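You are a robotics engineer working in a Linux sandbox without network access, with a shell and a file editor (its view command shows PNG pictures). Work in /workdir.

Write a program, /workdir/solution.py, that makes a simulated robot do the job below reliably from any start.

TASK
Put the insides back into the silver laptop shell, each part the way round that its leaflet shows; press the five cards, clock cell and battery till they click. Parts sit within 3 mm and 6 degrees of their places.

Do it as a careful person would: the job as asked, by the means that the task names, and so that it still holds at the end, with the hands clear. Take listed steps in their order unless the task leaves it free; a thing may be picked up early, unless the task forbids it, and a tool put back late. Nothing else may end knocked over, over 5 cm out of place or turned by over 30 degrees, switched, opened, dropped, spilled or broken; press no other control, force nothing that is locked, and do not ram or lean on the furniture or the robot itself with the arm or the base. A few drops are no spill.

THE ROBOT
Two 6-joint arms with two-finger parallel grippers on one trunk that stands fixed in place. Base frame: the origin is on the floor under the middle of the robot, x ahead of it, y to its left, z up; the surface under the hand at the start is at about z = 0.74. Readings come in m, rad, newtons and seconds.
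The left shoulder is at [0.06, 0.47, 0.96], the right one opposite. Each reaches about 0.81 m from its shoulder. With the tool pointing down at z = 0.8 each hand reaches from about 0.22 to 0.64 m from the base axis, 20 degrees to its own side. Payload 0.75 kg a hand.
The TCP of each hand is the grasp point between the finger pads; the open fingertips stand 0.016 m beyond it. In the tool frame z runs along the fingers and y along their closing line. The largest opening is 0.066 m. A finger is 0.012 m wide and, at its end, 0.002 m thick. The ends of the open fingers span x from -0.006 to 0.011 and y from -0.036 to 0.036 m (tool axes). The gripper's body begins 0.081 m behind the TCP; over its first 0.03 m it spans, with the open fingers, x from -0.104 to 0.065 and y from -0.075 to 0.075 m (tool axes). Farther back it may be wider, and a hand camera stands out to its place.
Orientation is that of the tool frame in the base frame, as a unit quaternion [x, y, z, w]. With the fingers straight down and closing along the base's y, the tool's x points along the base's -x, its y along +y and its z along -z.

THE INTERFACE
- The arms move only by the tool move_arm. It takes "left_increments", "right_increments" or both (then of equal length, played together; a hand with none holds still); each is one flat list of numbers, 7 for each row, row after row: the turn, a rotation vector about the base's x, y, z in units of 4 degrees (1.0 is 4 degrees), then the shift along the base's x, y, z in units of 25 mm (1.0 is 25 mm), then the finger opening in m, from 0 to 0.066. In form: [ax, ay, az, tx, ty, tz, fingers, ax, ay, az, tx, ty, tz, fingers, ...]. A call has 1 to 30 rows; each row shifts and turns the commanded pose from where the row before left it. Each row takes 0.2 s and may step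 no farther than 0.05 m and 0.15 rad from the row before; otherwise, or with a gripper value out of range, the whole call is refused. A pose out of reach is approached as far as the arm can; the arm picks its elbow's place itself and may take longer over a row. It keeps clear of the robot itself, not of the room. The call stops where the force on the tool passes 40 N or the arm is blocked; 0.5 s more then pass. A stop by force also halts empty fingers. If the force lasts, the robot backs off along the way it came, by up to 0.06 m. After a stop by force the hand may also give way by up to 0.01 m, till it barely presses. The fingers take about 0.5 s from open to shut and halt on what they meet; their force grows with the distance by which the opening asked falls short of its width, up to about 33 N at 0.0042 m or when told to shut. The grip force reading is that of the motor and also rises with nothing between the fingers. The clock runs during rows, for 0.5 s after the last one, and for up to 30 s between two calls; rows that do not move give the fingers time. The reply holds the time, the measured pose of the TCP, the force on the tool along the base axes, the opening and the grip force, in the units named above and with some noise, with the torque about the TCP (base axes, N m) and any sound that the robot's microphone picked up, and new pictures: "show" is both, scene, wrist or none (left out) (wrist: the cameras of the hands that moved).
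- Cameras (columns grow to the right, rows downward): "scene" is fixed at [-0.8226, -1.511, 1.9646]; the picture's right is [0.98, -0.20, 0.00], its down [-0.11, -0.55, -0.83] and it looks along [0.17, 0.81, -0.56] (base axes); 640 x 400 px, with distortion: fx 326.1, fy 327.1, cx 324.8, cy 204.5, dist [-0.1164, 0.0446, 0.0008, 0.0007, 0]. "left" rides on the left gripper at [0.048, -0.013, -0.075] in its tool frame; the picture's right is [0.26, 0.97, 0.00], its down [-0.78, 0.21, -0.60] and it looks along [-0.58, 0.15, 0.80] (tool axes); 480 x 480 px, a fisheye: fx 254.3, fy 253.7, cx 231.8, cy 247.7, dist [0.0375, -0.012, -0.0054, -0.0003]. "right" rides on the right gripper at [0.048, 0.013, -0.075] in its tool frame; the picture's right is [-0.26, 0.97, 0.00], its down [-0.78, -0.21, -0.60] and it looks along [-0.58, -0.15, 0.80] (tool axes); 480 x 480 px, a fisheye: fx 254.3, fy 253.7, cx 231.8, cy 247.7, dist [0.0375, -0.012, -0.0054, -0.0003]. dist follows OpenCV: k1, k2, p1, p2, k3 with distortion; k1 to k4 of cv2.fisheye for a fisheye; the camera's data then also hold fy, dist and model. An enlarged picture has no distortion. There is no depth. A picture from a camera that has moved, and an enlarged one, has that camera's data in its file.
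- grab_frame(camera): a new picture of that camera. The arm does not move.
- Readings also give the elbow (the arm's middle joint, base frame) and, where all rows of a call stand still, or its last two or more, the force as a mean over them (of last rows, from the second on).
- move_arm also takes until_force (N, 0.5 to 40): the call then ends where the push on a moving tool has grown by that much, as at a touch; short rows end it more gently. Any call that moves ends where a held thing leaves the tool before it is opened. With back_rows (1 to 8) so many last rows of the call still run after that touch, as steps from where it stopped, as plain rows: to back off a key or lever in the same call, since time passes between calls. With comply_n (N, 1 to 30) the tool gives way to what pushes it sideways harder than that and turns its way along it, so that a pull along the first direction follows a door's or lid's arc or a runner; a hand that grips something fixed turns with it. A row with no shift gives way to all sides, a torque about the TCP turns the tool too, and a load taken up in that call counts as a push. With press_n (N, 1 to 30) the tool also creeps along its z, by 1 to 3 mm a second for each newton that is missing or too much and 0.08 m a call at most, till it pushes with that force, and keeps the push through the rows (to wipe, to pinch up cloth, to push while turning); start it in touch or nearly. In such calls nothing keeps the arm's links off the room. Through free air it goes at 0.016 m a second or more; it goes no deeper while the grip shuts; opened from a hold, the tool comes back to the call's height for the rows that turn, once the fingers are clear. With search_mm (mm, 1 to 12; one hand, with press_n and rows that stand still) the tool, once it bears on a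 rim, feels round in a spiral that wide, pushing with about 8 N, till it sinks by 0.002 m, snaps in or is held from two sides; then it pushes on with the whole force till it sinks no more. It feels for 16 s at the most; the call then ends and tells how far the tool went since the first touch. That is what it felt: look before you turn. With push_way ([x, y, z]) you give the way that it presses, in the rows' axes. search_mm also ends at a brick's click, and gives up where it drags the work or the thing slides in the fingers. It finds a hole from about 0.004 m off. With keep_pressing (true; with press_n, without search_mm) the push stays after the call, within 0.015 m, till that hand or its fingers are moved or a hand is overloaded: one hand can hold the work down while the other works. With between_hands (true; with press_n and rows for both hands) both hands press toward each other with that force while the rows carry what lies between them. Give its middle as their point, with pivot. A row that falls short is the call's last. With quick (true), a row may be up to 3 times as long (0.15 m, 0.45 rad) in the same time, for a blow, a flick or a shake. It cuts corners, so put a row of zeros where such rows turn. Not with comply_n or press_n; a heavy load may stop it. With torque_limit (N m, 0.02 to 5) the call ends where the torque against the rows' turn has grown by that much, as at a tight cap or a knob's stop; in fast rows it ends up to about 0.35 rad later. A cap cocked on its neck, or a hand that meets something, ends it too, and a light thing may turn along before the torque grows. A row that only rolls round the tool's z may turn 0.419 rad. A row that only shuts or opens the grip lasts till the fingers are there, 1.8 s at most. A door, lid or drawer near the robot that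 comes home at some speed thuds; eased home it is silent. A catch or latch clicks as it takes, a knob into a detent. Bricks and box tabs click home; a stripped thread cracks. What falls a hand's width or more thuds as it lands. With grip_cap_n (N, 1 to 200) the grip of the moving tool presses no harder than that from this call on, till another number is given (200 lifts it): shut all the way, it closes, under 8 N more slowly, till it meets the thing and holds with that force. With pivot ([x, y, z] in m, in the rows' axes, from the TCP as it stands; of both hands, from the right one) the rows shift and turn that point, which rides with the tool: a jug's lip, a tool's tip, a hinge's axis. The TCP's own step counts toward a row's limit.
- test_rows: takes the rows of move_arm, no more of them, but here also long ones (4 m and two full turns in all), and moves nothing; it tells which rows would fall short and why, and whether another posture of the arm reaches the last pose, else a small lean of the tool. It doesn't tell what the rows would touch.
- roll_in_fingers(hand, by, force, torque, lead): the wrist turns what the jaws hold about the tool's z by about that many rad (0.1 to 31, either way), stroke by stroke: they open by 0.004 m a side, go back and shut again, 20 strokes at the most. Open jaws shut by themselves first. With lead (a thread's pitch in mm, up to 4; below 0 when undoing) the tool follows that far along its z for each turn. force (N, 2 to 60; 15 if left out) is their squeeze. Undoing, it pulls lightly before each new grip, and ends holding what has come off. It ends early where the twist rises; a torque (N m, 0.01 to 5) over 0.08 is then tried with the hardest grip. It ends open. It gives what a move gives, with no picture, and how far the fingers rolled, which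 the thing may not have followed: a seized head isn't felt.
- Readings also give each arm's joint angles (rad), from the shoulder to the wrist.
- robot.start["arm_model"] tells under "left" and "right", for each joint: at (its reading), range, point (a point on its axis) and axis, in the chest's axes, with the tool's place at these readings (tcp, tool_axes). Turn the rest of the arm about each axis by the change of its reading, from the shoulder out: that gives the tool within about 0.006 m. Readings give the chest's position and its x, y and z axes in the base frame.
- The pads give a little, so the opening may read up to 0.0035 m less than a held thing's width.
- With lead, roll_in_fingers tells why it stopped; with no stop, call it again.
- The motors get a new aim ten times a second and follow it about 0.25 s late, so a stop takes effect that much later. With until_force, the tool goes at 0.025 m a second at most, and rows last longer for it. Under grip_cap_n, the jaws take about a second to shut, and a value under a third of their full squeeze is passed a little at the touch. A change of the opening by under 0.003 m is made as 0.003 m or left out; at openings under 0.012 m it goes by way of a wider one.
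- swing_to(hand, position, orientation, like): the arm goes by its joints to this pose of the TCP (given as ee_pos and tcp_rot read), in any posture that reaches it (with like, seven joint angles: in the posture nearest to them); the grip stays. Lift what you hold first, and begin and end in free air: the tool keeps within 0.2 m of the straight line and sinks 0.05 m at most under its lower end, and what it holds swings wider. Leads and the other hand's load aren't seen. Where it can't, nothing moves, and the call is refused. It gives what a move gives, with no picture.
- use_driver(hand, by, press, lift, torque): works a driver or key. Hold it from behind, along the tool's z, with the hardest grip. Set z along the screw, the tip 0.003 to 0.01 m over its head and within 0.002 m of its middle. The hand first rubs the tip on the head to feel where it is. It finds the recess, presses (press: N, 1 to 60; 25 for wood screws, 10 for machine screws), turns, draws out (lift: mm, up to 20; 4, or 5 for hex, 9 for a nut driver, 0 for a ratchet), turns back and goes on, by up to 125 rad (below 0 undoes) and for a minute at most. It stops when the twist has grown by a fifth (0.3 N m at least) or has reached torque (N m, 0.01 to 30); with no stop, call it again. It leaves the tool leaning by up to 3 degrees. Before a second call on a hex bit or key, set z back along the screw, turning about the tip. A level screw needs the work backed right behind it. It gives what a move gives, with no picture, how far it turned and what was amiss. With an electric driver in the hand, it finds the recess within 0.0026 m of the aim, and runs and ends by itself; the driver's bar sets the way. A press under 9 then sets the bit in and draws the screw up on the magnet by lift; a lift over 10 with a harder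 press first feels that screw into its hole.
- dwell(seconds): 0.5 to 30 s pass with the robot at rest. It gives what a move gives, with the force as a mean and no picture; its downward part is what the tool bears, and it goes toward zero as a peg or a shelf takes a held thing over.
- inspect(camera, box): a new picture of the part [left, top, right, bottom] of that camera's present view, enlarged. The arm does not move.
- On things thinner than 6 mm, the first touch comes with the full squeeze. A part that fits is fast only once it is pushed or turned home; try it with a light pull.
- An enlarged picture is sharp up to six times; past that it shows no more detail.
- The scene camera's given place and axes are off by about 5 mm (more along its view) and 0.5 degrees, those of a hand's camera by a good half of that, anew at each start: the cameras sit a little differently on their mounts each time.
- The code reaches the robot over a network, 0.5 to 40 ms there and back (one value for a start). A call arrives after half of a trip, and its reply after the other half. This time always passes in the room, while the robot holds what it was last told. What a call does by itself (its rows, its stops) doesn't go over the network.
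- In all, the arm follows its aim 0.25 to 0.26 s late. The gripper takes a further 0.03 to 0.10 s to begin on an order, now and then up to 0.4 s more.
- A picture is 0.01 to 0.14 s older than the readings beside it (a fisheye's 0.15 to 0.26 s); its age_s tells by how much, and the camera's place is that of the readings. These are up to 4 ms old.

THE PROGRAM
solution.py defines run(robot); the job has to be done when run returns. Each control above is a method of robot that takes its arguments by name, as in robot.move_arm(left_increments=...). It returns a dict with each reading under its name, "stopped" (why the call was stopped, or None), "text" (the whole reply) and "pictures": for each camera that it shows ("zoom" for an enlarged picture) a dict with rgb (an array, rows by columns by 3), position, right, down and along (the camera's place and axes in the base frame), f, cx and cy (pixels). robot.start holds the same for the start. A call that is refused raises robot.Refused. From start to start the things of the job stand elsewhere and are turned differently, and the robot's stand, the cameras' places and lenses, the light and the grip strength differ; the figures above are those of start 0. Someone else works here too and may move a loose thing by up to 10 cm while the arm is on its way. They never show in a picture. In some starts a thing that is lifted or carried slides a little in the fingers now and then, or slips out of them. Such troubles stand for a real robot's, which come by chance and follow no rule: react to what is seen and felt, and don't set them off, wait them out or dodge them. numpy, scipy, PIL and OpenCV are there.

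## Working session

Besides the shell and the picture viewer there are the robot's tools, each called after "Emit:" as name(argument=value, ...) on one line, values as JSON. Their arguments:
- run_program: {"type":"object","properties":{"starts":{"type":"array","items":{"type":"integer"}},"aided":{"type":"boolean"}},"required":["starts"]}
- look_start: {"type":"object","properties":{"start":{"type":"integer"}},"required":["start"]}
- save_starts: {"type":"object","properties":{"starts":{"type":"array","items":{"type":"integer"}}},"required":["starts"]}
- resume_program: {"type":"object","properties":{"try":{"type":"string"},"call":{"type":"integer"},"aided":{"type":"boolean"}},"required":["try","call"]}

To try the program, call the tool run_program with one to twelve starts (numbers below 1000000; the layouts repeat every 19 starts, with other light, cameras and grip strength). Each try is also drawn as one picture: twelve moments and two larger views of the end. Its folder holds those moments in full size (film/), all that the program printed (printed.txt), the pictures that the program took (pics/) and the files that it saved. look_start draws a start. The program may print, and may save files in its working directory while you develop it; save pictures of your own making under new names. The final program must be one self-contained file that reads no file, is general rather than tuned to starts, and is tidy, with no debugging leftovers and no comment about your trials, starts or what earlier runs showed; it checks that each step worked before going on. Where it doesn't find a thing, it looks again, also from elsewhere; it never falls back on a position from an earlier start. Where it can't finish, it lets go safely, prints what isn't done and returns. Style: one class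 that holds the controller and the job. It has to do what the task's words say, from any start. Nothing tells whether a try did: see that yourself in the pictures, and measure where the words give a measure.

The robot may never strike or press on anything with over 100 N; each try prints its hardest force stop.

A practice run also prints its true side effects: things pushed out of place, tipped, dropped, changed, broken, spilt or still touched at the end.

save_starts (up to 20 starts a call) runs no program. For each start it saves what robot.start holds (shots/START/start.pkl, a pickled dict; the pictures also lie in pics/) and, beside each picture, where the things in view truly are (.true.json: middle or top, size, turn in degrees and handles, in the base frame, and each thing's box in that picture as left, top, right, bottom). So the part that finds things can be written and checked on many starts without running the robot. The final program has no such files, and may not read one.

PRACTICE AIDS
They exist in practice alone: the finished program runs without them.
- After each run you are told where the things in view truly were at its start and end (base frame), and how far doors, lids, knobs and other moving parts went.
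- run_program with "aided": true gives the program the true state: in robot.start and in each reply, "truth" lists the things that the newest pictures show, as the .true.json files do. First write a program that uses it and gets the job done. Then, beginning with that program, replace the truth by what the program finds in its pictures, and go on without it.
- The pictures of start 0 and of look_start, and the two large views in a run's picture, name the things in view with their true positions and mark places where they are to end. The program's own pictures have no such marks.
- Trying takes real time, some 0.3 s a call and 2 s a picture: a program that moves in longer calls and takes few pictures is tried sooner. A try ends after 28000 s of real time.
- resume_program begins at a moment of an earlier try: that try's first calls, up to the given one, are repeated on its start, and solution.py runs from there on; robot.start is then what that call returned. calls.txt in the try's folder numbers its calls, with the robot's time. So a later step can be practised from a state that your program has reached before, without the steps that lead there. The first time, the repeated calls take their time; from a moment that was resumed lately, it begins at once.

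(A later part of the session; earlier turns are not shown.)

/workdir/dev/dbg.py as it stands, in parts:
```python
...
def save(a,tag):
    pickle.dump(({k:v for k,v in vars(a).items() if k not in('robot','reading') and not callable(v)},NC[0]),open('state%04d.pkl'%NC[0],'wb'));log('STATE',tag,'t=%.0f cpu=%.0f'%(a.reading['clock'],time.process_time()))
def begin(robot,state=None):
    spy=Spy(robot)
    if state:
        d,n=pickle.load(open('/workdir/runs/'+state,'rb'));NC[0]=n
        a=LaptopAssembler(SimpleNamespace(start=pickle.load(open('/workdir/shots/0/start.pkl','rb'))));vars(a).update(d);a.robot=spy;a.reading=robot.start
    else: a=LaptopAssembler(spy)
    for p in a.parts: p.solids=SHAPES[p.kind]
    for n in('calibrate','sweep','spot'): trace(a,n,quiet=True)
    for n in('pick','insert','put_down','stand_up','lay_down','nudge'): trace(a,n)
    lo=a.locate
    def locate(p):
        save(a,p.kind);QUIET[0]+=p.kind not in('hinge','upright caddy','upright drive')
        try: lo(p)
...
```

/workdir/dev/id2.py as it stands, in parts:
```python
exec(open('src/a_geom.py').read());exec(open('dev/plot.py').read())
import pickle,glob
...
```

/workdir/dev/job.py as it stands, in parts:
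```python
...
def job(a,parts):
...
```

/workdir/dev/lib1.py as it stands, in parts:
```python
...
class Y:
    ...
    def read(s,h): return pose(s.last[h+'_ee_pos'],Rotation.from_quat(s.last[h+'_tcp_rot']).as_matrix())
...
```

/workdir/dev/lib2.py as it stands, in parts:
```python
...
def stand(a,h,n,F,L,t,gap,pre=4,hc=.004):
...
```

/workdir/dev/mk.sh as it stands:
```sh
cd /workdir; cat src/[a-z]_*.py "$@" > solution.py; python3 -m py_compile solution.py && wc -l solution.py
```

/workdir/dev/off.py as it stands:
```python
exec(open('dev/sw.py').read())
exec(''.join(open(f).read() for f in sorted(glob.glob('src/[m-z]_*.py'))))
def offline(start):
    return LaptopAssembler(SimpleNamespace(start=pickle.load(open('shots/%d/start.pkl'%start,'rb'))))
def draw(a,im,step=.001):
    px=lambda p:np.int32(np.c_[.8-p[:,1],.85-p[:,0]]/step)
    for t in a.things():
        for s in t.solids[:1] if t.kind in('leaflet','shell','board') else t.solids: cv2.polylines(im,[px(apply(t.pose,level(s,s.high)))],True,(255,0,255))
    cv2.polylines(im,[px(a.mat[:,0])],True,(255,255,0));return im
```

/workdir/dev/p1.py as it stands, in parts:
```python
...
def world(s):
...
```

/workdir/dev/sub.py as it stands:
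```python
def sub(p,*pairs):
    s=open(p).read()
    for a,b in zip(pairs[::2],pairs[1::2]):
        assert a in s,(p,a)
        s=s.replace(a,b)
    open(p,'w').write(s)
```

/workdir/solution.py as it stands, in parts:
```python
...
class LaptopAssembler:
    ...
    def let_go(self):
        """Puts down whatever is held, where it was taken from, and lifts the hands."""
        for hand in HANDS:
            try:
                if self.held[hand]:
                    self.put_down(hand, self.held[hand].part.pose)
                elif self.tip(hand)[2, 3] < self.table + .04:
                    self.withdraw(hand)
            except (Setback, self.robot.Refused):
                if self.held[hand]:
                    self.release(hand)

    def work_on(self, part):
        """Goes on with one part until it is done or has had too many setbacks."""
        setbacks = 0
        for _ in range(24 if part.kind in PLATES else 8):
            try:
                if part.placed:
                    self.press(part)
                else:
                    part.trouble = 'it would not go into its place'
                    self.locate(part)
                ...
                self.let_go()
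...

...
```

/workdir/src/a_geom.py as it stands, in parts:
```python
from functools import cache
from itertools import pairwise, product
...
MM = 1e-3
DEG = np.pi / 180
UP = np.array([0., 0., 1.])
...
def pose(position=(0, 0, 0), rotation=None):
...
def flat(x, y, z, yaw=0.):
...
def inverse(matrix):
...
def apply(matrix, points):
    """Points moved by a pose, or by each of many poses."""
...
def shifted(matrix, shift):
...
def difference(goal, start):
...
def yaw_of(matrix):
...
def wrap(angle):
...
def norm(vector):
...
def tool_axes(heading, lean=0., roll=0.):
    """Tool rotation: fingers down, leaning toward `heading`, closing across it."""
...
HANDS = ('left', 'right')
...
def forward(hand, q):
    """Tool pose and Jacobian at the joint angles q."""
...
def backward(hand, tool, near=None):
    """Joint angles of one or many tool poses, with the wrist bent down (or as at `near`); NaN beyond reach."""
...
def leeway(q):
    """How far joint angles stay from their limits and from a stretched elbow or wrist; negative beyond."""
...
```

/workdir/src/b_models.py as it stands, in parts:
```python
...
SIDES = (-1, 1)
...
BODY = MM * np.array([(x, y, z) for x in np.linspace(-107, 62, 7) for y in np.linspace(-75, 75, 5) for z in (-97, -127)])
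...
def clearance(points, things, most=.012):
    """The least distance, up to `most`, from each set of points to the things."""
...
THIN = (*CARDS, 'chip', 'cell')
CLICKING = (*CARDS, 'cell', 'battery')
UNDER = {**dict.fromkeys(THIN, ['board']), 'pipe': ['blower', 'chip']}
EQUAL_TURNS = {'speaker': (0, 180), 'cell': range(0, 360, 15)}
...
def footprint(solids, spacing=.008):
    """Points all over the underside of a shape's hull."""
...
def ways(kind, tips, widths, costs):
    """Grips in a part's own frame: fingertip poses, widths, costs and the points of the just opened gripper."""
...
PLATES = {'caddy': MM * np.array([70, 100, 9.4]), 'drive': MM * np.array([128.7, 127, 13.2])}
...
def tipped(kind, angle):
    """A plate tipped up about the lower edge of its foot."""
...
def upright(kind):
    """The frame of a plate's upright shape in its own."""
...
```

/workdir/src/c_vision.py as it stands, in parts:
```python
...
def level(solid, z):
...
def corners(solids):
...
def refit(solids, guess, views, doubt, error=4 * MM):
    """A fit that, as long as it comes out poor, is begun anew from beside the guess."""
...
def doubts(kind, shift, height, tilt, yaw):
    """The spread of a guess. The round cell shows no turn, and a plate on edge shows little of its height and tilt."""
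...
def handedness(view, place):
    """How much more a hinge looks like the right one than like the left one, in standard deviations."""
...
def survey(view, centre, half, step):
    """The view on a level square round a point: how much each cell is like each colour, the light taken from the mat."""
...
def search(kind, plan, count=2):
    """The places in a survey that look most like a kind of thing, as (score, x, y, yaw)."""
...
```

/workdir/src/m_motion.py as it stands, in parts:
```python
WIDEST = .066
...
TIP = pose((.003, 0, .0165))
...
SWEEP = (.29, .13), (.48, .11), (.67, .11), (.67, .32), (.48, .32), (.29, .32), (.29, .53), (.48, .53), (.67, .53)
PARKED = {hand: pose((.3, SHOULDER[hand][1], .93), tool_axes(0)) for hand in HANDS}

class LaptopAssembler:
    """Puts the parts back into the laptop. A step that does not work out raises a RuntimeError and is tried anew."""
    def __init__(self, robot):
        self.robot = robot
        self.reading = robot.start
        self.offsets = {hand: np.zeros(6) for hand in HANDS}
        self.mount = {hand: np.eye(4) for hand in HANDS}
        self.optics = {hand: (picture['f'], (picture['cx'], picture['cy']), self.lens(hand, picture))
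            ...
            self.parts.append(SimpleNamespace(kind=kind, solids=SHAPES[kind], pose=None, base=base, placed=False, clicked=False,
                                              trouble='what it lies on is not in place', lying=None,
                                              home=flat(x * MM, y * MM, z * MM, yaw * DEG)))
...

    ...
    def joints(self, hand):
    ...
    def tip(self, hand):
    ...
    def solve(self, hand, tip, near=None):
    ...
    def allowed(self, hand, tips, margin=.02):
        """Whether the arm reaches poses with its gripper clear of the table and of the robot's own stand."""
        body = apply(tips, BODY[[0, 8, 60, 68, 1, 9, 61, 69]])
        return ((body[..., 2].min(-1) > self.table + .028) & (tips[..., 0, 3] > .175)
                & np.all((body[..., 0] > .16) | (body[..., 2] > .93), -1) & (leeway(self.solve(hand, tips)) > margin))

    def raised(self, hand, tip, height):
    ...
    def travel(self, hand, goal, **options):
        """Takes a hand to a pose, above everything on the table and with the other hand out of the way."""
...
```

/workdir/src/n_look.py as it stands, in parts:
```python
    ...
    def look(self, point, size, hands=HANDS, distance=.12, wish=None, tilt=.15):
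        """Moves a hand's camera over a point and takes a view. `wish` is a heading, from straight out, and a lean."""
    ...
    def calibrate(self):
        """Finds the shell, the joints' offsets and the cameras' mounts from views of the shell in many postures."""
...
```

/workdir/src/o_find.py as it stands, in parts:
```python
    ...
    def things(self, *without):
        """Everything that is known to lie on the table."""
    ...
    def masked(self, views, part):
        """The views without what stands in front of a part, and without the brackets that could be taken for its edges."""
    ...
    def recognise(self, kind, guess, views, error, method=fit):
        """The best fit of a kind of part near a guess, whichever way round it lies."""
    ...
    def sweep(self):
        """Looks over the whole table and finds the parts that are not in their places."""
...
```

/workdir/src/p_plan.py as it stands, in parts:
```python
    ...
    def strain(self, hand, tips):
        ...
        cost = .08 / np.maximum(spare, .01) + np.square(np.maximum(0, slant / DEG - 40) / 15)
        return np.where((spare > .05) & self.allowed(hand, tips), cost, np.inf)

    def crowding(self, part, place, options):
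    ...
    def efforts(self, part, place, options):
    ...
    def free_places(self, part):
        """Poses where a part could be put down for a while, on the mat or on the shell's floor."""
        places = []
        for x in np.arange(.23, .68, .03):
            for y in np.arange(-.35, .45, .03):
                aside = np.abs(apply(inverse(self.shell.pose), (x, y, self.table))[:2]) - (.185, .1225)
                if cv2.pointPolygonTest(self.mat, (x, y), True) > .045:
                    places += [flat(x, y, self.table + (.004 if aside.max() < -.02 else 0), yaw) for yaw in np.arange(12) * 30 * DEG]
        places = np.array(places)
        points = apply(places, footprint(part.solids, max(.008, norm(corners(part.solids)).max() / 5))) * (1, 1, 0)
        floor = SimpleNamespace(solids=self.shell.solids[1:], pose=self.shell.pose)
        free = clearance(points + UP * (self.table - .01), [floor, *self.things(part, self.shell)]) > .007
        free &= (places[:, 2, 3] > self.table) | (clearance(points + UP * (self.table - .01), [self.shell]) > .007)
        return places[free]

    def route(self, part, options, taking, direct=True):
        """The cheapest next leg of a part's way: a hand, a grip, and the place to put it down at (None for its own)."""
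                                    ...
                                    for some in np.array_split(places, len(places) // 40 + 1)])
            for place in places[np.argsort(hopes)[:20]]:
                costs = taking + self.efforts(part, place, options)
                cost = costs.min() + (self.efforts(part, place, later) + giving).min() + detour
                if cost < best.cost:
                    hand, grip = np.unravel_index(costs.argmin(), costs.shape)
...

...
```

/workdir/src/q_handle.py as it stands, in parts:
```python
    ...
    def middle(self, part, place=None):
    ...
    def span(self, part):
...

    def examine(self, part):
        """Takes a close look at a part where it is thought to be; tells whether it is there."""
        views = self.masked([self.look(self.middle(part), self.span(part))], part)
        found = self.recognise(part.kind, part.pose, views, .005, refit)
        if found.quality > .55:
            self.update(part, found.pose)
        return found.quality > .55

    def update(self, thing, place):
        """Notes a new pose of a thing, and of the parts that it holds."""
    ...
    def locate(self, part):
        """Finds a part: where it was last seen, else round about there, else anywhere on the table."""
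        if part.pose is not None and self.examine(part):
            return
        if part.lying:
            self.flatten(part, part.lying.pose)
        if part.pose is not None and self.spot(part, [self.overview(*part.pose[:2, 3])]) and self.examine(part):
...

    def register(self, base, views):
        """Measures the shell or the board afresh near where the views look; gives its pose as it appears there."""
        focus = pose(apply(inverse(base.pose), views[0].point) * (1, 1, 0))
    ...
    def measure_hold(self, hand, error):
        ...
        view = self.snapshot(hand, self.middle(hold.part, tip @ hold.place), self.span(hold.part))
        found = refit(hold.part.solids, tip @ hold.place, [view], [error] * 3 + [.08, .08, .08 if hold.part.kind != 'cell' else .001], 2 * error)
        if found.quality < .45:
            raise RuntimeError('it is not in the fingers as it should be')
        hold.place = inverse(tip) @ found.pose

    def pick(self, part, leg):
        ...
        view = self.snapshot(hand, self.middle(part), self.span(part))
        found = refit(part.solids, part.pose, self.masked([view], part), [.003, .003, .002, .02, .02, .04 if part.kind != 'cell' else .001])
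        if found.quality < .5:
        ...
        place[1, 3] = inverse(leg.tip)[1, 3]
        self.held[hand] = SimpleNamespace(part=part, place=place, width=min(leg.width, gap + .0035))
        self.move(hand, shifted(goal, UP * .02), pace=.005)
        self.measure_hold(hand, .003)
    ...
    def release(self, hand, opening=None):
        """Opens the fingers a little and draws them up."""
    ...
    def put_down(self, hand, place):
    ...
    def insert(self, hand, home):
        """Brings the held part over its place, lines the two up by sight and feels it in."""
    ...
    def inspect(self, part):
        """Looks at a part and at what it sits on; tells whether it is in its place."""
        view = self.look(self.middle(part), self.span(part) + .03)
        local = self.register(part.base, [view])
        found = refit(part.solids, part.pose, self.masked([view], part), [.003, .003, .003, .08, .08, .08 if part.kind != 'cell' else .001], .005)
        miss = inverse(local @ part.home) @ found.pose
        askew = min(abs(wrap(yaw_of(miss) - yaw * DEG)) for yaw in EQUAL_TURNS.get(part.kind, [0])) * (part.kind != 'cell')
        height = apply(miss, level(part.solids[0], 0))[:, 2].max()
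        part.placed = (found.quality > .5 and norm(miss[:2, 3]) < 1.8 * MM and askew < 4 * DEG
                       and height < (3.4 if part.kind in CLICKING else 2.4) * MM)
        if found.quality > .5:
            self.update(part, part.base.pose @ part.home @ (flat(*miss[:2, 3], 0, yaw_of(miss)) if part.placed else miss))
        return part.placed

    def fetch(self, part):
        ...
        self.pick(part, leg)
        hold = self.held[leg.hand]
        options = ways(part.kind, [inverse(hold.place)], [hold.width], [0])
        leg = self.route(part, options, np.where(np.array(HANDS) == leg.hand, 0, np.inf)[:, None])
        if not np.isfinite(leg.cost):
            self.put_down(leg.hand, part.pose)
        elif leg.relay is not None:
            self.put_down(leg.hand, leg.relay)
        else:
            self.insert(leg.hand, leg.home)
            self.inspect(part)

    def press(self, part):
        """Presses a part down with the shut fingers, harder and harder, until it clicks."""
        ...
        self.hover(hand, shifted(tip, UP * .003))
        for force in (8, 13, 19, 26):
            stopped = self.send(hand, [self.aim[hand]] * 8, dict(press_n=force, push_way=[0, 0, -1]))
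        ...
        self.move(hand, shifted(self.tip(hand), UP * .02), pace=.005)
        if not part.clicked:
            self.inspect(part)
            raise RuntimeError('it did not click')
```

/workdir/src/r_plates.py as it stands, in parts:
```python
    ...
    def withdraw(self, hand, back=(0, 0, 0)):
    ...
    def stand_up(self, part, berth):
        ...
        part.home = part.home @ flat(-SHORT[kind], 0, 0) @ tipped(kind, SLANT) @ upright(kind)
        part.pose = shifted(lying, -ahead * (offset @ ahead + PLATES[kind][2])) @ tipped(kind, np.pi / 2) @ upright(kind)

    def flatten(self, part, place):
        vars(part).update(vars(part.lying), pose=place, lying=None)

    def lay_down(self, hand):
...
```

View /tmp/a.png

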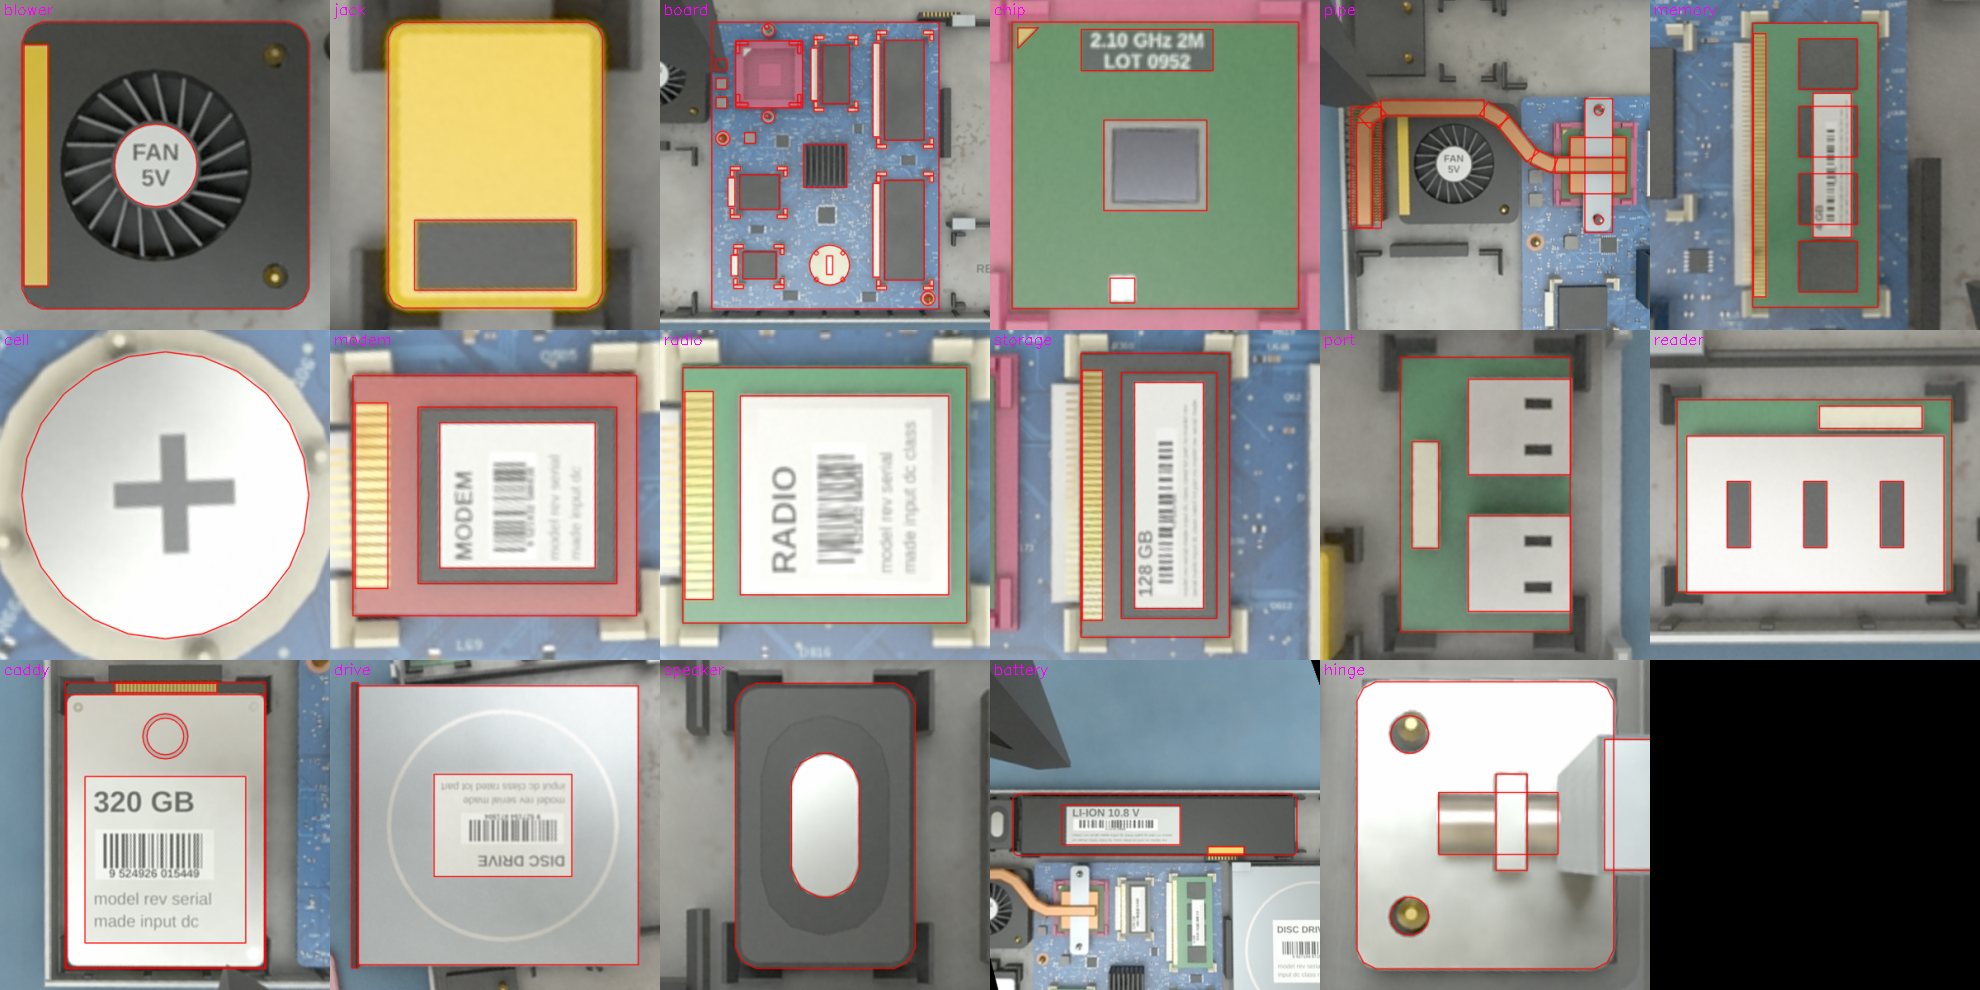

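```bash
cd /workdir; cat > /tmp/e.py <<'E'
exec(open('dev/sub.py').read())
sub('src/p_plan.py',
"""        return np.where((spare > .05) & self.allowed(hand, tips), cost, np.inf)
""","""        return np.where((spare > .05) & (slant < 63 * DEG) & self.allowed(hand, tips), cost, np.inf)
""",
"""        places = []
        for x in np.arange(.23, .68, .03):
            for y in np.arange(-.35, .45, .03):
                aside = np.abs(apply(inverse(self.shell.pose), (x, y, self.table))[:2]) - (.185, .1225)
                if cv2.pointPolygonTest(self.mat, (x, y), True) > .045:
                    places += [flat(x, y, self.table + (.004 if aside.max() < -.02 else 0), yaw) for yaw in np.arange(12) * 30 * DEG]
        places = np.array(places)
        points = apply(places, footprint(part.solids, max(.008, norm(corners(part.solids)).max() / 5))) * (1, 1, 0)
        floor = SimpleNamespace(solids=self.shell.solids[1:], pose=self.shell.pose)
        free = clearance(points + UP * (self.table - .01), [floor, *self.things(part, self.shell)]) > .007
        free &= (places[:, 2, 3] > self.table) | (clearance(points + UP * (self.table - .01), [self.shell]) > .007)
        return places[free]
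""","""        spots = [(x, y, 0) for x in np.arange(-.45, .46, .03) for y in np.arange(-.33, .34, .03) if abs(x) > .2 or abs(y) > .14]
        spots += [(x, y, .004) for x in np.arange(-.16, .17, .02) for y in np.arange(-.093, .1, .0155)]
        spots = [spot for spot in spots for x, y, _ in [apply(self.shell.pose, spot)]
                 if .23 < x < .68 and cv2.pointPolygonTest(self.mat, (x, y), True) > .045]
        places = self.shell.pose @ np.array([flat(*spot, yaw * DEG) for spot in spots for yaw in range(0, 360, 30)])
        points = apply(places, footprint(part.solids, max(.008, norm(corners(part.solids)).max() / 5))) + UP * MM / 2
        return places[clearance(points - UP * .02, self.things(part, self.shell), .007) + clearance(points, [
            SimpleNamespace(solids=self.shell.solids[1:], pose=self.shell.pose)], .007) > .0135]
""",
"""            for place in places[np.argsort(hopes)[:20]]:
                costs = taking + self.efforts(part, place, options)
                cost = costs.min() + (self.efforts(part, place, later) + giving).min() + detour
""","""            for count, index in enumerate(np.argsort(hopes)[:300]):
                if hopes[index] + detour >= best.cost or count > 20 and best.relay is not None:
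                    break
                place = places[index]
                costs = taking + self.efforts(part, shifted(place, UP * 1.5 * MM * (part.kind in THIN)), options)
                cost = costs.min() + (self.efforts(part, place, later) + giving).min() + detour
""")
sub('src/q_handle.py',
'''    def examine(self, part):
        """Takes a close look at a part where it is thought to be; tells whether it is there."""
        views = self.masked([self.look(self.middle(part), self.span(part))], part)
        found = self.recognise(part.kind, part.pose, views, .005, refit)
        if found.quality > .55:
            self.update(part, found.pose)
        return found.quality > .55
''','''    def examine(self, part, wish=None):
        """Takes a close look at a part where it is thought to be; gives the view if it is there."""
        views = self.masked([self.look(self.middle(part), self.span(part) + .08 * bool(part.lying), wish=wish)], part)
        found = self.recognise(part.kind, part.pose, views, .005, refit)
        if found.quality > .55:
            self.update(part, found.pose)
            return views[0]
''',
'''        if part.pose is not None and self.examine(part):
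            return
        if part.lying:
''','''        if part.pose is not None and (self.examine(part) or part.lying and self.examine(part, (60, 10))):
            return
        if part.lying:
''',
'''    def register(self, base, views):
''','''    def pair_off(self, part):
        """Of two like parts that are both loose, gives each the place that is its own or, if they are alike, the nearer one."""
        twins = [other for other in self.parts if other.kind == part.kind and not other.placed and other.pose is not None]
        if len(twins) < 2:
            return
        if part.kind == 'hinge':
            swap = 0
            for wish in (0, 5), (70, 15), (-70, 15):
                for twin, sign in zip(twins, (1, -1)):
                    view = self.examine(twin, wish)
                    if view:
                        swap += sign * handedness(view, twin.pose)
                    else:
                        self.locate(twin)
                if abs(swap) > 4:
                    break
        else:
            first, second = ((twin.base.pose @ twin.home - twin.pose)[:2, 3] for twin in twins)
            apart = (twins[0].pose - twins[1].pose)[:2, 3]
            swap = -apart @ (first - second + apart) * (part.kind == 'speaker')
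        if swap > 0:
            twins[0].pose, twins[1].pose = twins[1].pose, twins[0].pose

    def follow_shell(self, point):
        """Measures the shell near a point; where it has moved far, finds it anew."""
        try:
            self.register(self.shell, [self.look(point, .24)])
        except RuntimeError:
            before = self.shell.pose
            view = self.look(before[:3, 3], .46)
            for _, x, y, yaw in search('shell', survey(view, view.point, .36, .003), 3):
                self.update(self.shell, flat(x, y, 0, wrap(2 * (yaw - yaw_of(before))) / 2) @ pose(UP * self.table, before[:3, :3]))
                with suppress(RuntimeError):
                    self.register(self.shell, [view])
                    return
            self.update(self.shell, before)

    def register(self, base, views):
''',
'''        found = refit(hold.part.solids, tip @ hold.place, [view], [error] * 3 + [.08, .08, .08 if hold.part.kind != 'cell' else .001], 2 * error)
        if found.quality < .45:
            raise RuntimeError('it is not in the fingers as it should be')
        hold.place = inverse(tip) @ found.pose
''','''        found = refit(hold.part.solids, tip @ hold.place, [view], doubts(hold.part.kind, error, error, .08, .08), 2 * error)
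        if found.quality > .45:
            hold.place = inverse(tip) @ found.pose
        elif not hold.part.lying:
            raise RuntimeError('it is not in the fingers as it should be')
''',
"""[.003, .003, .002, .02, .02, .04 if part.kind != 'cell' else .001])""","""doubts(part.kind, .003, .002, .02, .04))""",
"""        self.held[hand] = SimpleNamespace(part=part, place=place, width=min(leg.width, gap + .0035))
""","""        self.held[hand], part.placed = SimpleNamespace(part=part, place=place, width=min(leg.width, gap + .0035)), False
""",
'''        view = self.look(self.middle(part), self.span(part) + .03)
        local = self.register(part.base, [view])
        found = refit(part.solids, part.pose, self.masked([view], part), [.003, .003, .003, .08, .08, .08 if part.kind != 'cell' else .001], .005)
        miss = inverse(local @ part.home) @ found.pose
        askew = min(abs(wrap(yaw_of(miss) - yaw * DEG)) for yaw in EQUAL_TURNS.get(part.kind, [0])) * (part.kind != 'cell')
        height = apply(miss, level(part.solids[0], 0))[:, 2].max()
        part.placed = (found.quality > .5 and norm(miss[:2, 3]) < 1.8 * MM and askew < 4 * DEG
                       and height < (3.4 if part.kind in CLICKING else 2.4) * MM)
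        if found.quality > .5:
            self.update(part, part.base.pose @ part.home @ (flat(*miss[:2, 3], 0, yaw_of(miss)) if part.placed else miss))
        return part.placed
''','''        views, miss = [], inverse(part.base.pose @ part.home) @ part.pose
        seats = [flat(0, 0, 0, yaw * DEG) for yaw in EQUAL_TURNS.get(part.kind, [0])]
        seat = min(seats, key=lambda seat: abs(yaw_of(inverse(seat) @ miss)))
        for wish in None, (90, 20):
            view = self.look(self.middle(part), self.span(part) + .03, wish=wish)
            local = self.register(part.base, [view])
            views += self.masked([view], part)
            views[-1].camera = inverse(local @ part.home) @ view.camera
            fits = [method(part.solids, guess, views, doubts(part.kind, .003, .003, .08, .08), .005)
                    for method, guess in ((fit, seat), (refit, miss))]
            found = max(fits, key=lambda found: found.quality * found.count)
            miss = found.pose if found.quality > .5 else miss
            askew = abs(yaw_of(inverse(seat) @ miss)) * (part.kind != 'cell')
            height = apply(miss, level(part.solids[0], 0))[:, 2].max()
            part.placed = (found.quality > .5 and norm(miss[:2, 3]) < 1.8 * MM and askew < 4 * DEG
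                           and height < (3.4 if part.kind in CLICKING else 2.4) * MM)
            if part.placed or found.quality > .75 and norm(miss[:2, 3]) > 4 * MM:
                break
        self.update(part, part.base.pose @ part.home @ (flat(*miss[:2, 3], 0, yaw_of(miss)) if part.placed else miss))
        return part.placed
''',
"""        hold = self.held[leg.hand]
        options = ways(part.kind, [inverse(hold.place)], [hold.width], [0])
        leg = self.route(part, options, np.where(np.array(HANDS) == leg.hand, 0, np.inf)[:, None])
        if not np.isfinite(leg.cost):
            self.put_down(leg.hand, part.pose)
        elif leg.relay is not None:
            self.put_down(leg.hand, leg.relay)
        else:
            self.insert(leg.hand, leg.home)
            self.inspect(part)
""","""        hand, hold = leg.hand, self.held[leg.hand]
        options = ways(part.kind, [inverse(hold.place)], [hold.width], [0])
        leg = self.route(part, options, np.where(np.array(HANDS) == hand, 0, np.inf)[:, None])
        if not np.isfinite(leg.cost):
            self.put_down(hand, part.pose)
        elif leg.relay is not None:
            self.put_down(hand, leg.relay)
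        else:
            self.insert(hand, leg.home)
            self.inspect(part)
""",
"(8, 13, 19, 26)","(8, 13, 19, 25, 30)")
sub('src/a_geom.py',"from functools import cache","from contextlib import suppress\nfrom functools import cache")
sub('src/r_plates.py',
"""        part.pose = shifted(lying, -ahead * (offset @ ahead + PLATES[kind][2])) @ tipped(kind, np.pi / 2) @ upright(kind)
""","""        part.pose = shifted(lying, -ahead * (offset @ ahead + PLATES[kind][2])) @ tipped(kind, np.pi / 2) @ upright(kind)
        before = self.shell.pose
        self.follow_shell(part.pose[:3, 3] + .1 * ahead)
        part.pose = self.shell.pose @ inverse(before) @ part.pose
""")
E
python3 /tmp/e.py; cat > src/z_job.py <<'E'

    # The job.

    def done(self, part):
        return part.placed and (part.clicked or part.kind not in CLICKING)

    def let_go(self):
        """Puts down whatever is held, where it was taken from, and lifts the hands."""
        for hand in HANDS:
            with suppress(*self.troubles):
                if self.held[hand]:
                    self.put_down(hand, self.held[hand].part.pose)
            with suppress(*self.troubles):
                if self.held[hand]:
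                    self.release(hand)
                elif self.tip(hand)[2, 3] < self.table + .04:
                    self.withdraw(hand)

    def recover(self, part):
        """After a setback: frees the hands and looks how things stand."""
        self.let_go()
        with suppress(*self.troubles):
            home = (part.base.pose @ part.home)[:3, 3]
            self.follow_shell((self.shell.pose[:3, 3] + 2 * home) / 3)
            if part.pose is not None and not part.lying and norm(part.pose[:2, 3] - home[:2]) < .008:
                self.inspect(part)

    def work_on(self, part):
        """Goes on with one part until it is done or has had too many setbacks."""
        setbacks = 0
        for _ in range(24 if part.kind in PLATES else 9):
            try:
                if part.placed and setbacks != 2:
                    self.press(part)
                else:
                    part.trouble = 'it would not go into its place'
                    self.pair_off(part)
                    self.locate(part)
                    (self.coax if part.kind in PLATES else self.fetch)(part)
            except self.troubles as trouble:
                part.trouble, setbacks = str(trouble), setbacks + 1
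                self.recover(part)
            if self.done(part) or setbacks > 3:
                return

    def review(self):
        """Looks again at the parts that are neither latched nor covered."""
        for part in self.parts:
            if part.placed and part.kind not in (*CLICKING, *sum(UNDER.values(), [])):
                part.trouble = 'it has not stayed in its place'
                with suppress(*self.troubles):
                    self.inspect(part)

    def assemble(self):
        self.calibrate()
        for _ in range(3):
            self.sweep()
            for part in self.parts:
                if not self.done(part) and all(other.placed for other in self.parts if other.kind in UNDER.get(part.kind, [])):
                    if part.kind == 'caddy':
                        self.sweep()
                    self.work_on(part)
            self.review()
            if all(map(self.done, self.parts)):
                break

    def run(self):
        try:
            self.assemble()
        except self.troubles as trouble:
            print('The work broke off: %s.' % trouble)
        self.let_go()
        for hand in HANDS:
            with suppress(*self.troubles):
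                self.travel(hand, PARKED[hand], opening=WIDEST)
        for part in self.parts:
            if not self.done(part):
                print('Not done: the %s (%s).' % (part.kind, part.trouble))


def run(robot):
    LaptopAssembler(robot).run()
E
python3 - <<'E'
exec(open('/workdir/dev/sub.py').read())
sub('/workdir/src/m_motion.py',"""        self.reading = robot.start
""","""        self.reading = robot.start
        self.troubles = RuntimeError, ValueError, cv2.error, robot.Refused
""","trouble='what it lies on is not in place'","trouble='its turn did not come'")
sub('/workdir/src/q_handle.py',"""        if not part.clicked:
            self.inspect(part)
""","""        if not part.clicked:
""")
sub('/workdir/dev/off.py',"SimpleNamespace(start=","SimpleNamespace(Refused=KeyError,start=")
sub('/workdir/dev/dbg.py',"SimpleNamespace(start=","SimpleNamespace(Refused=robot.Refused,start=","if k not in('robot','reading')","if k not in('robot','reading','troubles')")
E
(python3 dev/p1.py 0 > /tmp/p0.txt 2>&1 & python3 dev/p1.py 1 > /tmp/p1.txt 2>&1; wait); sort -n /tmp/p0.txt /tmp/p1.txt
```

```text
 0 (0.41  0.03) [-19,44,36] batt:R6.7 48s
 1 (0.46  0.09) [-59,57,36] batt:R12.3 39s
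 2 (0.38 -0.01) spea:R10.5 [79,44,36] batt:6.3 35s
 3 (0.36  0.00) [1,44,36] batt:1.8 10s
 4 (0.37  0.05) jack? [19,44,36] batt:R6.3 31s
 5 (0.42 -0.00) [19,57,36] batt:R9.9 23s
 6 (0.43 -0.06) [39,57,36] batt:R10.6 26s
 7 (0.39  0.04) [59,44,36] batt:R8.6 hing? 17s
 8 (0.35 -0.02) [-19,44,36] batt:2.8 hing? 16s
 9 (0.42  0.04) [1,57,36] batt:R8.6 36s
10 (0.32  0.05) port:NO-put [1,44,24] batt:1.1 19s
11 (0.39  0.14) spea:R10.9 [1,44,24] batt:1.2 40s
12 (0.36  0.14) [-19,44,30] batt:3.0 38s
13 (0.36  0.09) [1,57,36] batt:R8.0 22s
14 (0.43 -0.03) spea? [-79,44,36] batt:R9.9 26s
15 (0.38  0.09) chip? memo? memo? cell? mode? radi? stor? [0,44,18] batt:1.4 6s
16 (0.38  0.10) [-59,44,36] batt:4.9 22s
17 (0.35  0.05) [39,44,36] batt:3.7 9s
18 (0.44 -0.01) batt:NO-pick 20s
```

```bash
cd /workdir; cat > /tmp/e.py <<'E'
exec(open('dev/sub.py').read())
sub('src/p_plan.py',
"""        points = apply(places, footprint(part.solids, max(.008, norm(corners(part.solids)).max() / 5))) + UP * MM / 2
        return places[clearance(points - UP * .02, self.things(part, self.shell), .007) + clearance(points, [
            SimpleNamespace(solids=self.shell.solids[1:], pose=self.shell.pose)], .007) > .0135]
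""","""        points = apply(places, footprint(part.solids, max(.008, norm(corners(part.solids)).max() / 5))) - UP * .02
        fittings = SimpleNamespace(solids=self.shell.solids[1:], pose=self.shell.pose)
        free = clearance(points, [fittings, *self.things(part, self.shell)]) > .007
        return places[free & ((np.repeat(np.array(spots)[:, 2], 12) > 0) | (clearance(points, [self.shell]) > .007))]
""")
E
python3 /tmp/e.py; cat > dev/t30.py <<'E'
import re
def run(robot):
    a=LaptopAssembler(robot)
    def test(hand,tip):
        q=a.solve(hand,tip)
        if leeway(q)<0: return None
        tool=tip@inverse(TIP);now=forward(hand,a.joints(hand))[0];q0=a.joints(hand);rows=[]
        mid=shifted(tool,(.12,0,.05));qm=backward(hand,mid)
        if np.isnan(qm).any(): return None
        for T in [forward(hand,q0+(qm-q0)*s)[0] for s in (.25,.5,.75,1)]+[shifted(tool,(.12,0,0)),tool]:
            d=difference(T,now);rows+=[*d[3:]/4/DEG,*d[:3]/.025,.03];now=T
        t=robot.test_rows(**{hand+'_increments':[float(x) for x in rows]})['text']
        m=re.search(r'row 6: ([^;]*); short by ([\d.]+)',t)
        return (m.group(1)[-12:],float(m.group(2))) if m else (t[:60],0)
    for hand,y in(('right',-.114),('left',.22),('right',-.35),('left',0.)):
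        for lean in(0,24):
            o=[]
            for h in range(0,360,45):
                tip=pose((.13,y,.75),tool_axes(h*DEG,lean*DEG));r=test(hand,tip)
                if r: o.append('%d:%s tip%.3f body%.3f'%(h,r[0][:12],.13+r[1],apply(tip,BODY)[:,0].min()+r[1]))
            print(hand,y,lean,*o,sep='\n   ')
E
bash dev/mk.sh dev/t30.py
```

```text
1743 solution.py
```

Emit:
run_program(starts=[10], aided=true)

```text
start 10: the program ran to its end; ended at 2 s after 61 calls; force stops 0; side effects: none; picture: runs/047_start10/film.png
truly, at the start (base frame, m): silver laptop shell middle [0.323, 0.046, 0.749], turned -95.0 degrees; blue main board middle [0.254, 0.346, 0.748], turned -86.0 degrees; black blower middle [0.209, 0.503, 0.745], turned 177.0 degrees; disk caddy middle [0.327, 0.493, 0.745], turned -87.0 degrees; slim disc drive middle [0.248, -0.274, 0.747], turned -86.0 degrees; card reader middle [0.274, -0.461, 0.744], turned 43.0 degrees; small port board middle [0.255, -0.379, 0.744], turned 66.0 degrees; yellow charging jack middle [0.206, -0.433, 0.747], turned -80.0 degrees; small speaker middle [0.568, 0.222, 0.746], turned -153.0 degrees; left lid hinge middle [0.53, 0.556, 0.766], turned -1.0 degrees; small speaker middle [0.692, -0.331, 0.746], turned -95.0 degrees; right lid hinge middle [0.55, 0.455, 0.766], turned -70.0 degrees; copper heat pipe middle [0.641, 0.343, 0.743], turned -164.0 degrees; dual core chip middle [0.486, -0.405, 0.755], turned 5.0 degrees; long battery block middle [0.548, 0.079, 0.749], turned -79.0 degrees; memory card middle [0.467, -0.21, 0.754], turned -85.0 degrees
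truly, at the end (base frame, m): silver laptop shell middle [0.323, 0.046, 0.749], turned -95.0 degrees; blue main board middle [0.254, 0.346, 0.748], turned -86.0 degrees; black blower middle [0.209, 0.503, 0.745], turned 177.0 degrees; disk caddy middle [0.327, 0.493, 0.745], turned -87.0 degrees; slim disc drive middle [0.248, -0.274, 0.747], turned -86.0 degrees; card reader middle [0.274, -0.461, 0.744], turned 43.0 degrees; small port board middle [0.255, -0.379, 0.744], turned 66.0 degrees; yellow charging jack middle [0.206, -0.433, 0.747], turned -80.0 degrees; small speaker middle [0.568, 0.222, 0.746], turned -153.0 degrees; left lid hinge middle [0.53, 0.556, 0.766], turned -1.0 degrees; small speaker middle [0.692, -0.331, 0.746], turned -95.0 degrees; right lid hinge middle [0.55, 0.455, 0.766], turned -70.0 degrees; copper heat pipe middle [0.641, 0.343, 0.743], turned -164.0 degrees; dual core chip middle [0.486, -0.405, 0.755], turned 5.0 degrees; long battery block middle [0.548, 0.079, 0.749], turned -79.0 degrees; memory card middle [0.467, -0.21, 0.754], turned -85.0 degrees

   -0.114
   0
   0:robot's body tip0.204 body0.142
   45:robot's body tip0.237 body0.140
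   90:robot's body tip0.235 body0.160
   135:robot's body tip0.242 body0.113
   180:robot's body tip0.209 body0.102
   225:robot's body tip0.242 body0.113
   270:robot's body tip0.238 body0.163
   315:robot's body tip0.238 body0.141
right
   -0.114
   24
   0:right hand w tip0.130 body0.022
   45:right hand w tip0.130 body0.000
   135:robot's body tip0.218 body0.124
   180:robot's body tip0.185 body0.127
   225:robot's body tip0.220 body0.126
   270:right hand w tip0.130 body0.055
   315:right hand w tip0.130 body0.000
left
   0.22
   0
   0:robot's body tip0.202 body0.140
   45:robot's body tip0.237 body0.140
   90:robot's body tip0.237 body0.162
   135:robot's body tip0.240 body0.111
   180:robot's body tip0.207 body0.100
   225:robot's body tip0.241 body0.112
   270:robot's body tip0.234 body0.159
   315:robot's body tip0.236 body0.139
left
   0.22
   24
   0:left hand wo tip0.130 body0.022
   45:left hand wo tip0.130 body0.000
   90:robot's body tip0.249 body0.174
   135:robot's body tip0.218 body0.124
   180:robot's body tip0.183 body0.125
   225:robot's body tip0.216 body0.122
   270:robot's body tip0.239 body0.164
   315:left hand wo tip0.130 body0.000
right
   -0.35
   0
   0:robot's body tip0.204 body0.142
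   45:robot's body tip0.237 body0.140
   90:robot's body tip0.235 body0.160
   135:robot's body tip0.242 body0.113
   180:robot's body tip0.209 body0.102
   225:robot's body tip0.249 body0.120
   270:robot's body tip0.238 body0.163
   315:robot's body tip0.238 body0.141
right
   -0.35
   24
   0:right hand w tip0.130 body0.022
   90:robot's body tip0.248 body0.173
   135:robot's body tip0.218 body0.124
   180:robot's body tip0.185 body0.127
   270:robot's body tip0.251 body0.176
   315:right hand w tip0.130 body0.000
left
   0.0
   0
   0:robot's body tip0.202 body0.140
   45:robot's body tip0.237 body0.140
   90:robot's body tip0.237 body0.162
   135:robot's body tip0.240 body0.111
   180:robot's body tip0.207 body0.100
   225:robot's body tip0.241 body0.112
   270:robot's body tip0.234 body0.159
   315:robot's body tip0.236 body0.139
left
   0.0
   24
   0:left hand wo tip0.130 body0.022
   45:left hand wo tip0.130 body0.000
   90:robot's body tip0.249 body0.174
   135:robot's body tip0.218 body0.124
   180:robot's body tip0.183 body0.125
   225:robot's body tip0.216 body0.122
   270:robot's body tip0.236 body0.161
   315:left hand wo tip0.130 body0.000
```

```bash
cd /workdir; cat > /tmp/e.py <<'E'
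exec(open('dev/sub.py').read())
sub('src/m_motion.py',
"""        body = apply(tips, BODY[[0, 8, 60, 68, 1, 9, 61, 69]])
        return ((body[..., 2].min(-1) > self.table + .028) & (tips[..., 0, 3] > .175)
                & np.all((body[..., 0] > .16) | (body[..., 2] > .93), -1) & (leeway(self.solve(hand, tips)) > margin))
""","""        bulk = apply(tips, BULK)
        return ((bulk[..., :4, 2].min(-1) > self.table + .028) & np.all((bulk[..., 0] > STAND) | (bulk[..., 2] > OVER_STAND), -1)
                & (leeway(self.solve(hand, tips)) > margin))
""",
"""PARKED = {""","""# Points of the gripper, and the heights over which each of them may pass behind the face of the robot's stand.
BULK = MM * np.array([(x, j * y, z) for x, y, z in ((-107, 75, -97), (62, 75, -97), (-60, 100, -100), (60, 100, -100), (-45, 89, -65),
                                                    (45, 89, -65), (-60, 0, -50), (58, 0, -50), (0, 30, 0)) for j in SIDES])
STAND, OVER_STAND = .153, np.repeat([.835, .93], [8, 10])
PARKED = {""")
E
python3 /tmp/e.py;(python3 dev/p1.py 0 > /tmp/p0.txt 2>&1 & python3 dev/p1.py 1 > /tmp/p1.txt 2>&1; wait); sort -n /tmp/p0.txt /tmp/p1.txt; cat > /tmp/t.py <<'E'
exec(open('dev/p1.py').read().split("if __name__")[0])
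for s in range(19):
    a=world(s);p=a.parts[17];print(s,'shell',a.shell.pose[:2,3],'%.0f'%(yaw_of(a.shell.pose)/DEG),'battery',p.pose[:2,3],'%.0f'%(yaw_of(p.pose)/DEG),'home',(p.base.pose@p.home)[:2,3])
E
python3 /tmp/t.py
```

```text
 0 (0.41  0.03) [-19,44,36] batt:R6.7 50s
 1 (0.46  0.09) [-59,57,36] batt:R12.3 43s
 2 (0.38 -0.01) spea:R10.4 [79,44,36] batt:6.3 39s
 3 (0.36  0.00) [1,44,36] batt:1.8 10s
 4 (0.37  0.05) jack? [19,44,36] batt:R6.3 34s
 5 (0.42 -0.00) [19,57,36] batt:R9.9 25s
 6 (0.43 -0.06) [39,57,36] batt:R10.6 29s
 7 (0.39  0.04) [59,44,36] batt:R8.6 hing? 17s
 8 (0.35 -0.02) [-19,44,36] batt:2.8 hing? 19s
 9 (0.42  0.04) [1,57,36] batt:R8.6 41s
10 (0.32  0.05) port:NO-put [1,44,24] batt:1.1 18s
11 (0.39  0.14) spea:R10.9 [1,44,24] batt:1.2 43s
12 (0.36  0.14) [-19,44,30] batt:3.0 44s
13 (0.36  0.09) [1,57,36] batt:R8.0 26s
14 (0.43 -0.03) spea? [-79,44,36] batt:R9.9 28s
15 (0.38  0.09) chip? memo? memo? cell? mode? radi? stor? [0,44,18] batt:1.4 8s
16 (0.38  0.10) [-59,44,36] batt:4.9 24s
17 (0.35  0.05) port:NO-put [39,44,36] batt:3.7 16s
18 (0.44 -0.01) batt:NO-pick 23s
0 shell [0.41 0.03] 96 battery [0.63 0.09] -76 home [0.32 0.02]
1 shell [0.46 0.09] -91 battery [0.65 0.07] -93 home [0.55 0.09]
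2 shell [ 0.38 -0.01] 88 battery [ 0.61 -0.07] 119 home [ 0.28 -0.01]
3 shell [0.36 0.  ] -93 battery [0.56 0.03] -79 home [ 0.46 -0.  ]
4 shell [0.37 0.05] -86 battery [0.58 0.02] 104 home [0.47 0.06]
5 shell [ 0.42 -0.  ] -92 battery [ 0.6  -0.02] -86 home [ 0.52 -0.  ]
6 shell [ 0.43 -0.06] -88 battery [ 0.64 -0.04] -94 home [ 0.53 -0.05]
7 shell [0.39 0.04] -90 battery [ 0.59 -0.04] 109 home [0.49 0.04]
8 shell [ 0.35 -0.02] -88 battery [0.58 0.03] -75 home [ 0.44 -0.01]
9 shell [0.42 0.04] -89 battery [0.63 0.07] -88 home [0.52 0.04]
10 shell [0.32 0.05] -95 battery [0.55 0.08] -79 home [0.42 0.04]
11 shell [0.39 0.14] -87 battery [0.57 0.13] -91 home [0.49 0.14]
12 shell [0.36 0.14] -92 battery [0.6  0.16] -96 home [0.46 0.13]
13 shell [0.36 0.09] -93 battery [0.61 0.08] -95 home [0.46 0.09]
14 shell [ 0.43 -0.03] -90 battery [ 0.61 -0.01] 81 home [ 0.53 -0.03]
15 shell [0.38 0.09] -93 battery [0.57 0.16] -104 home [0.47 0.08]
16 shell [0.38 0.1 ] -94 battery [0.6  0.04] -84 home [0.48 0.1 ]
17 shell [0.35 0.05] -94 battery [0.55 0.05] -106 home [0.44 0.04]
18 shell [ 0.44 -0.01] -89 battery [ 0.64 -0.09] -71 home [ 0.53 -0.01]
```

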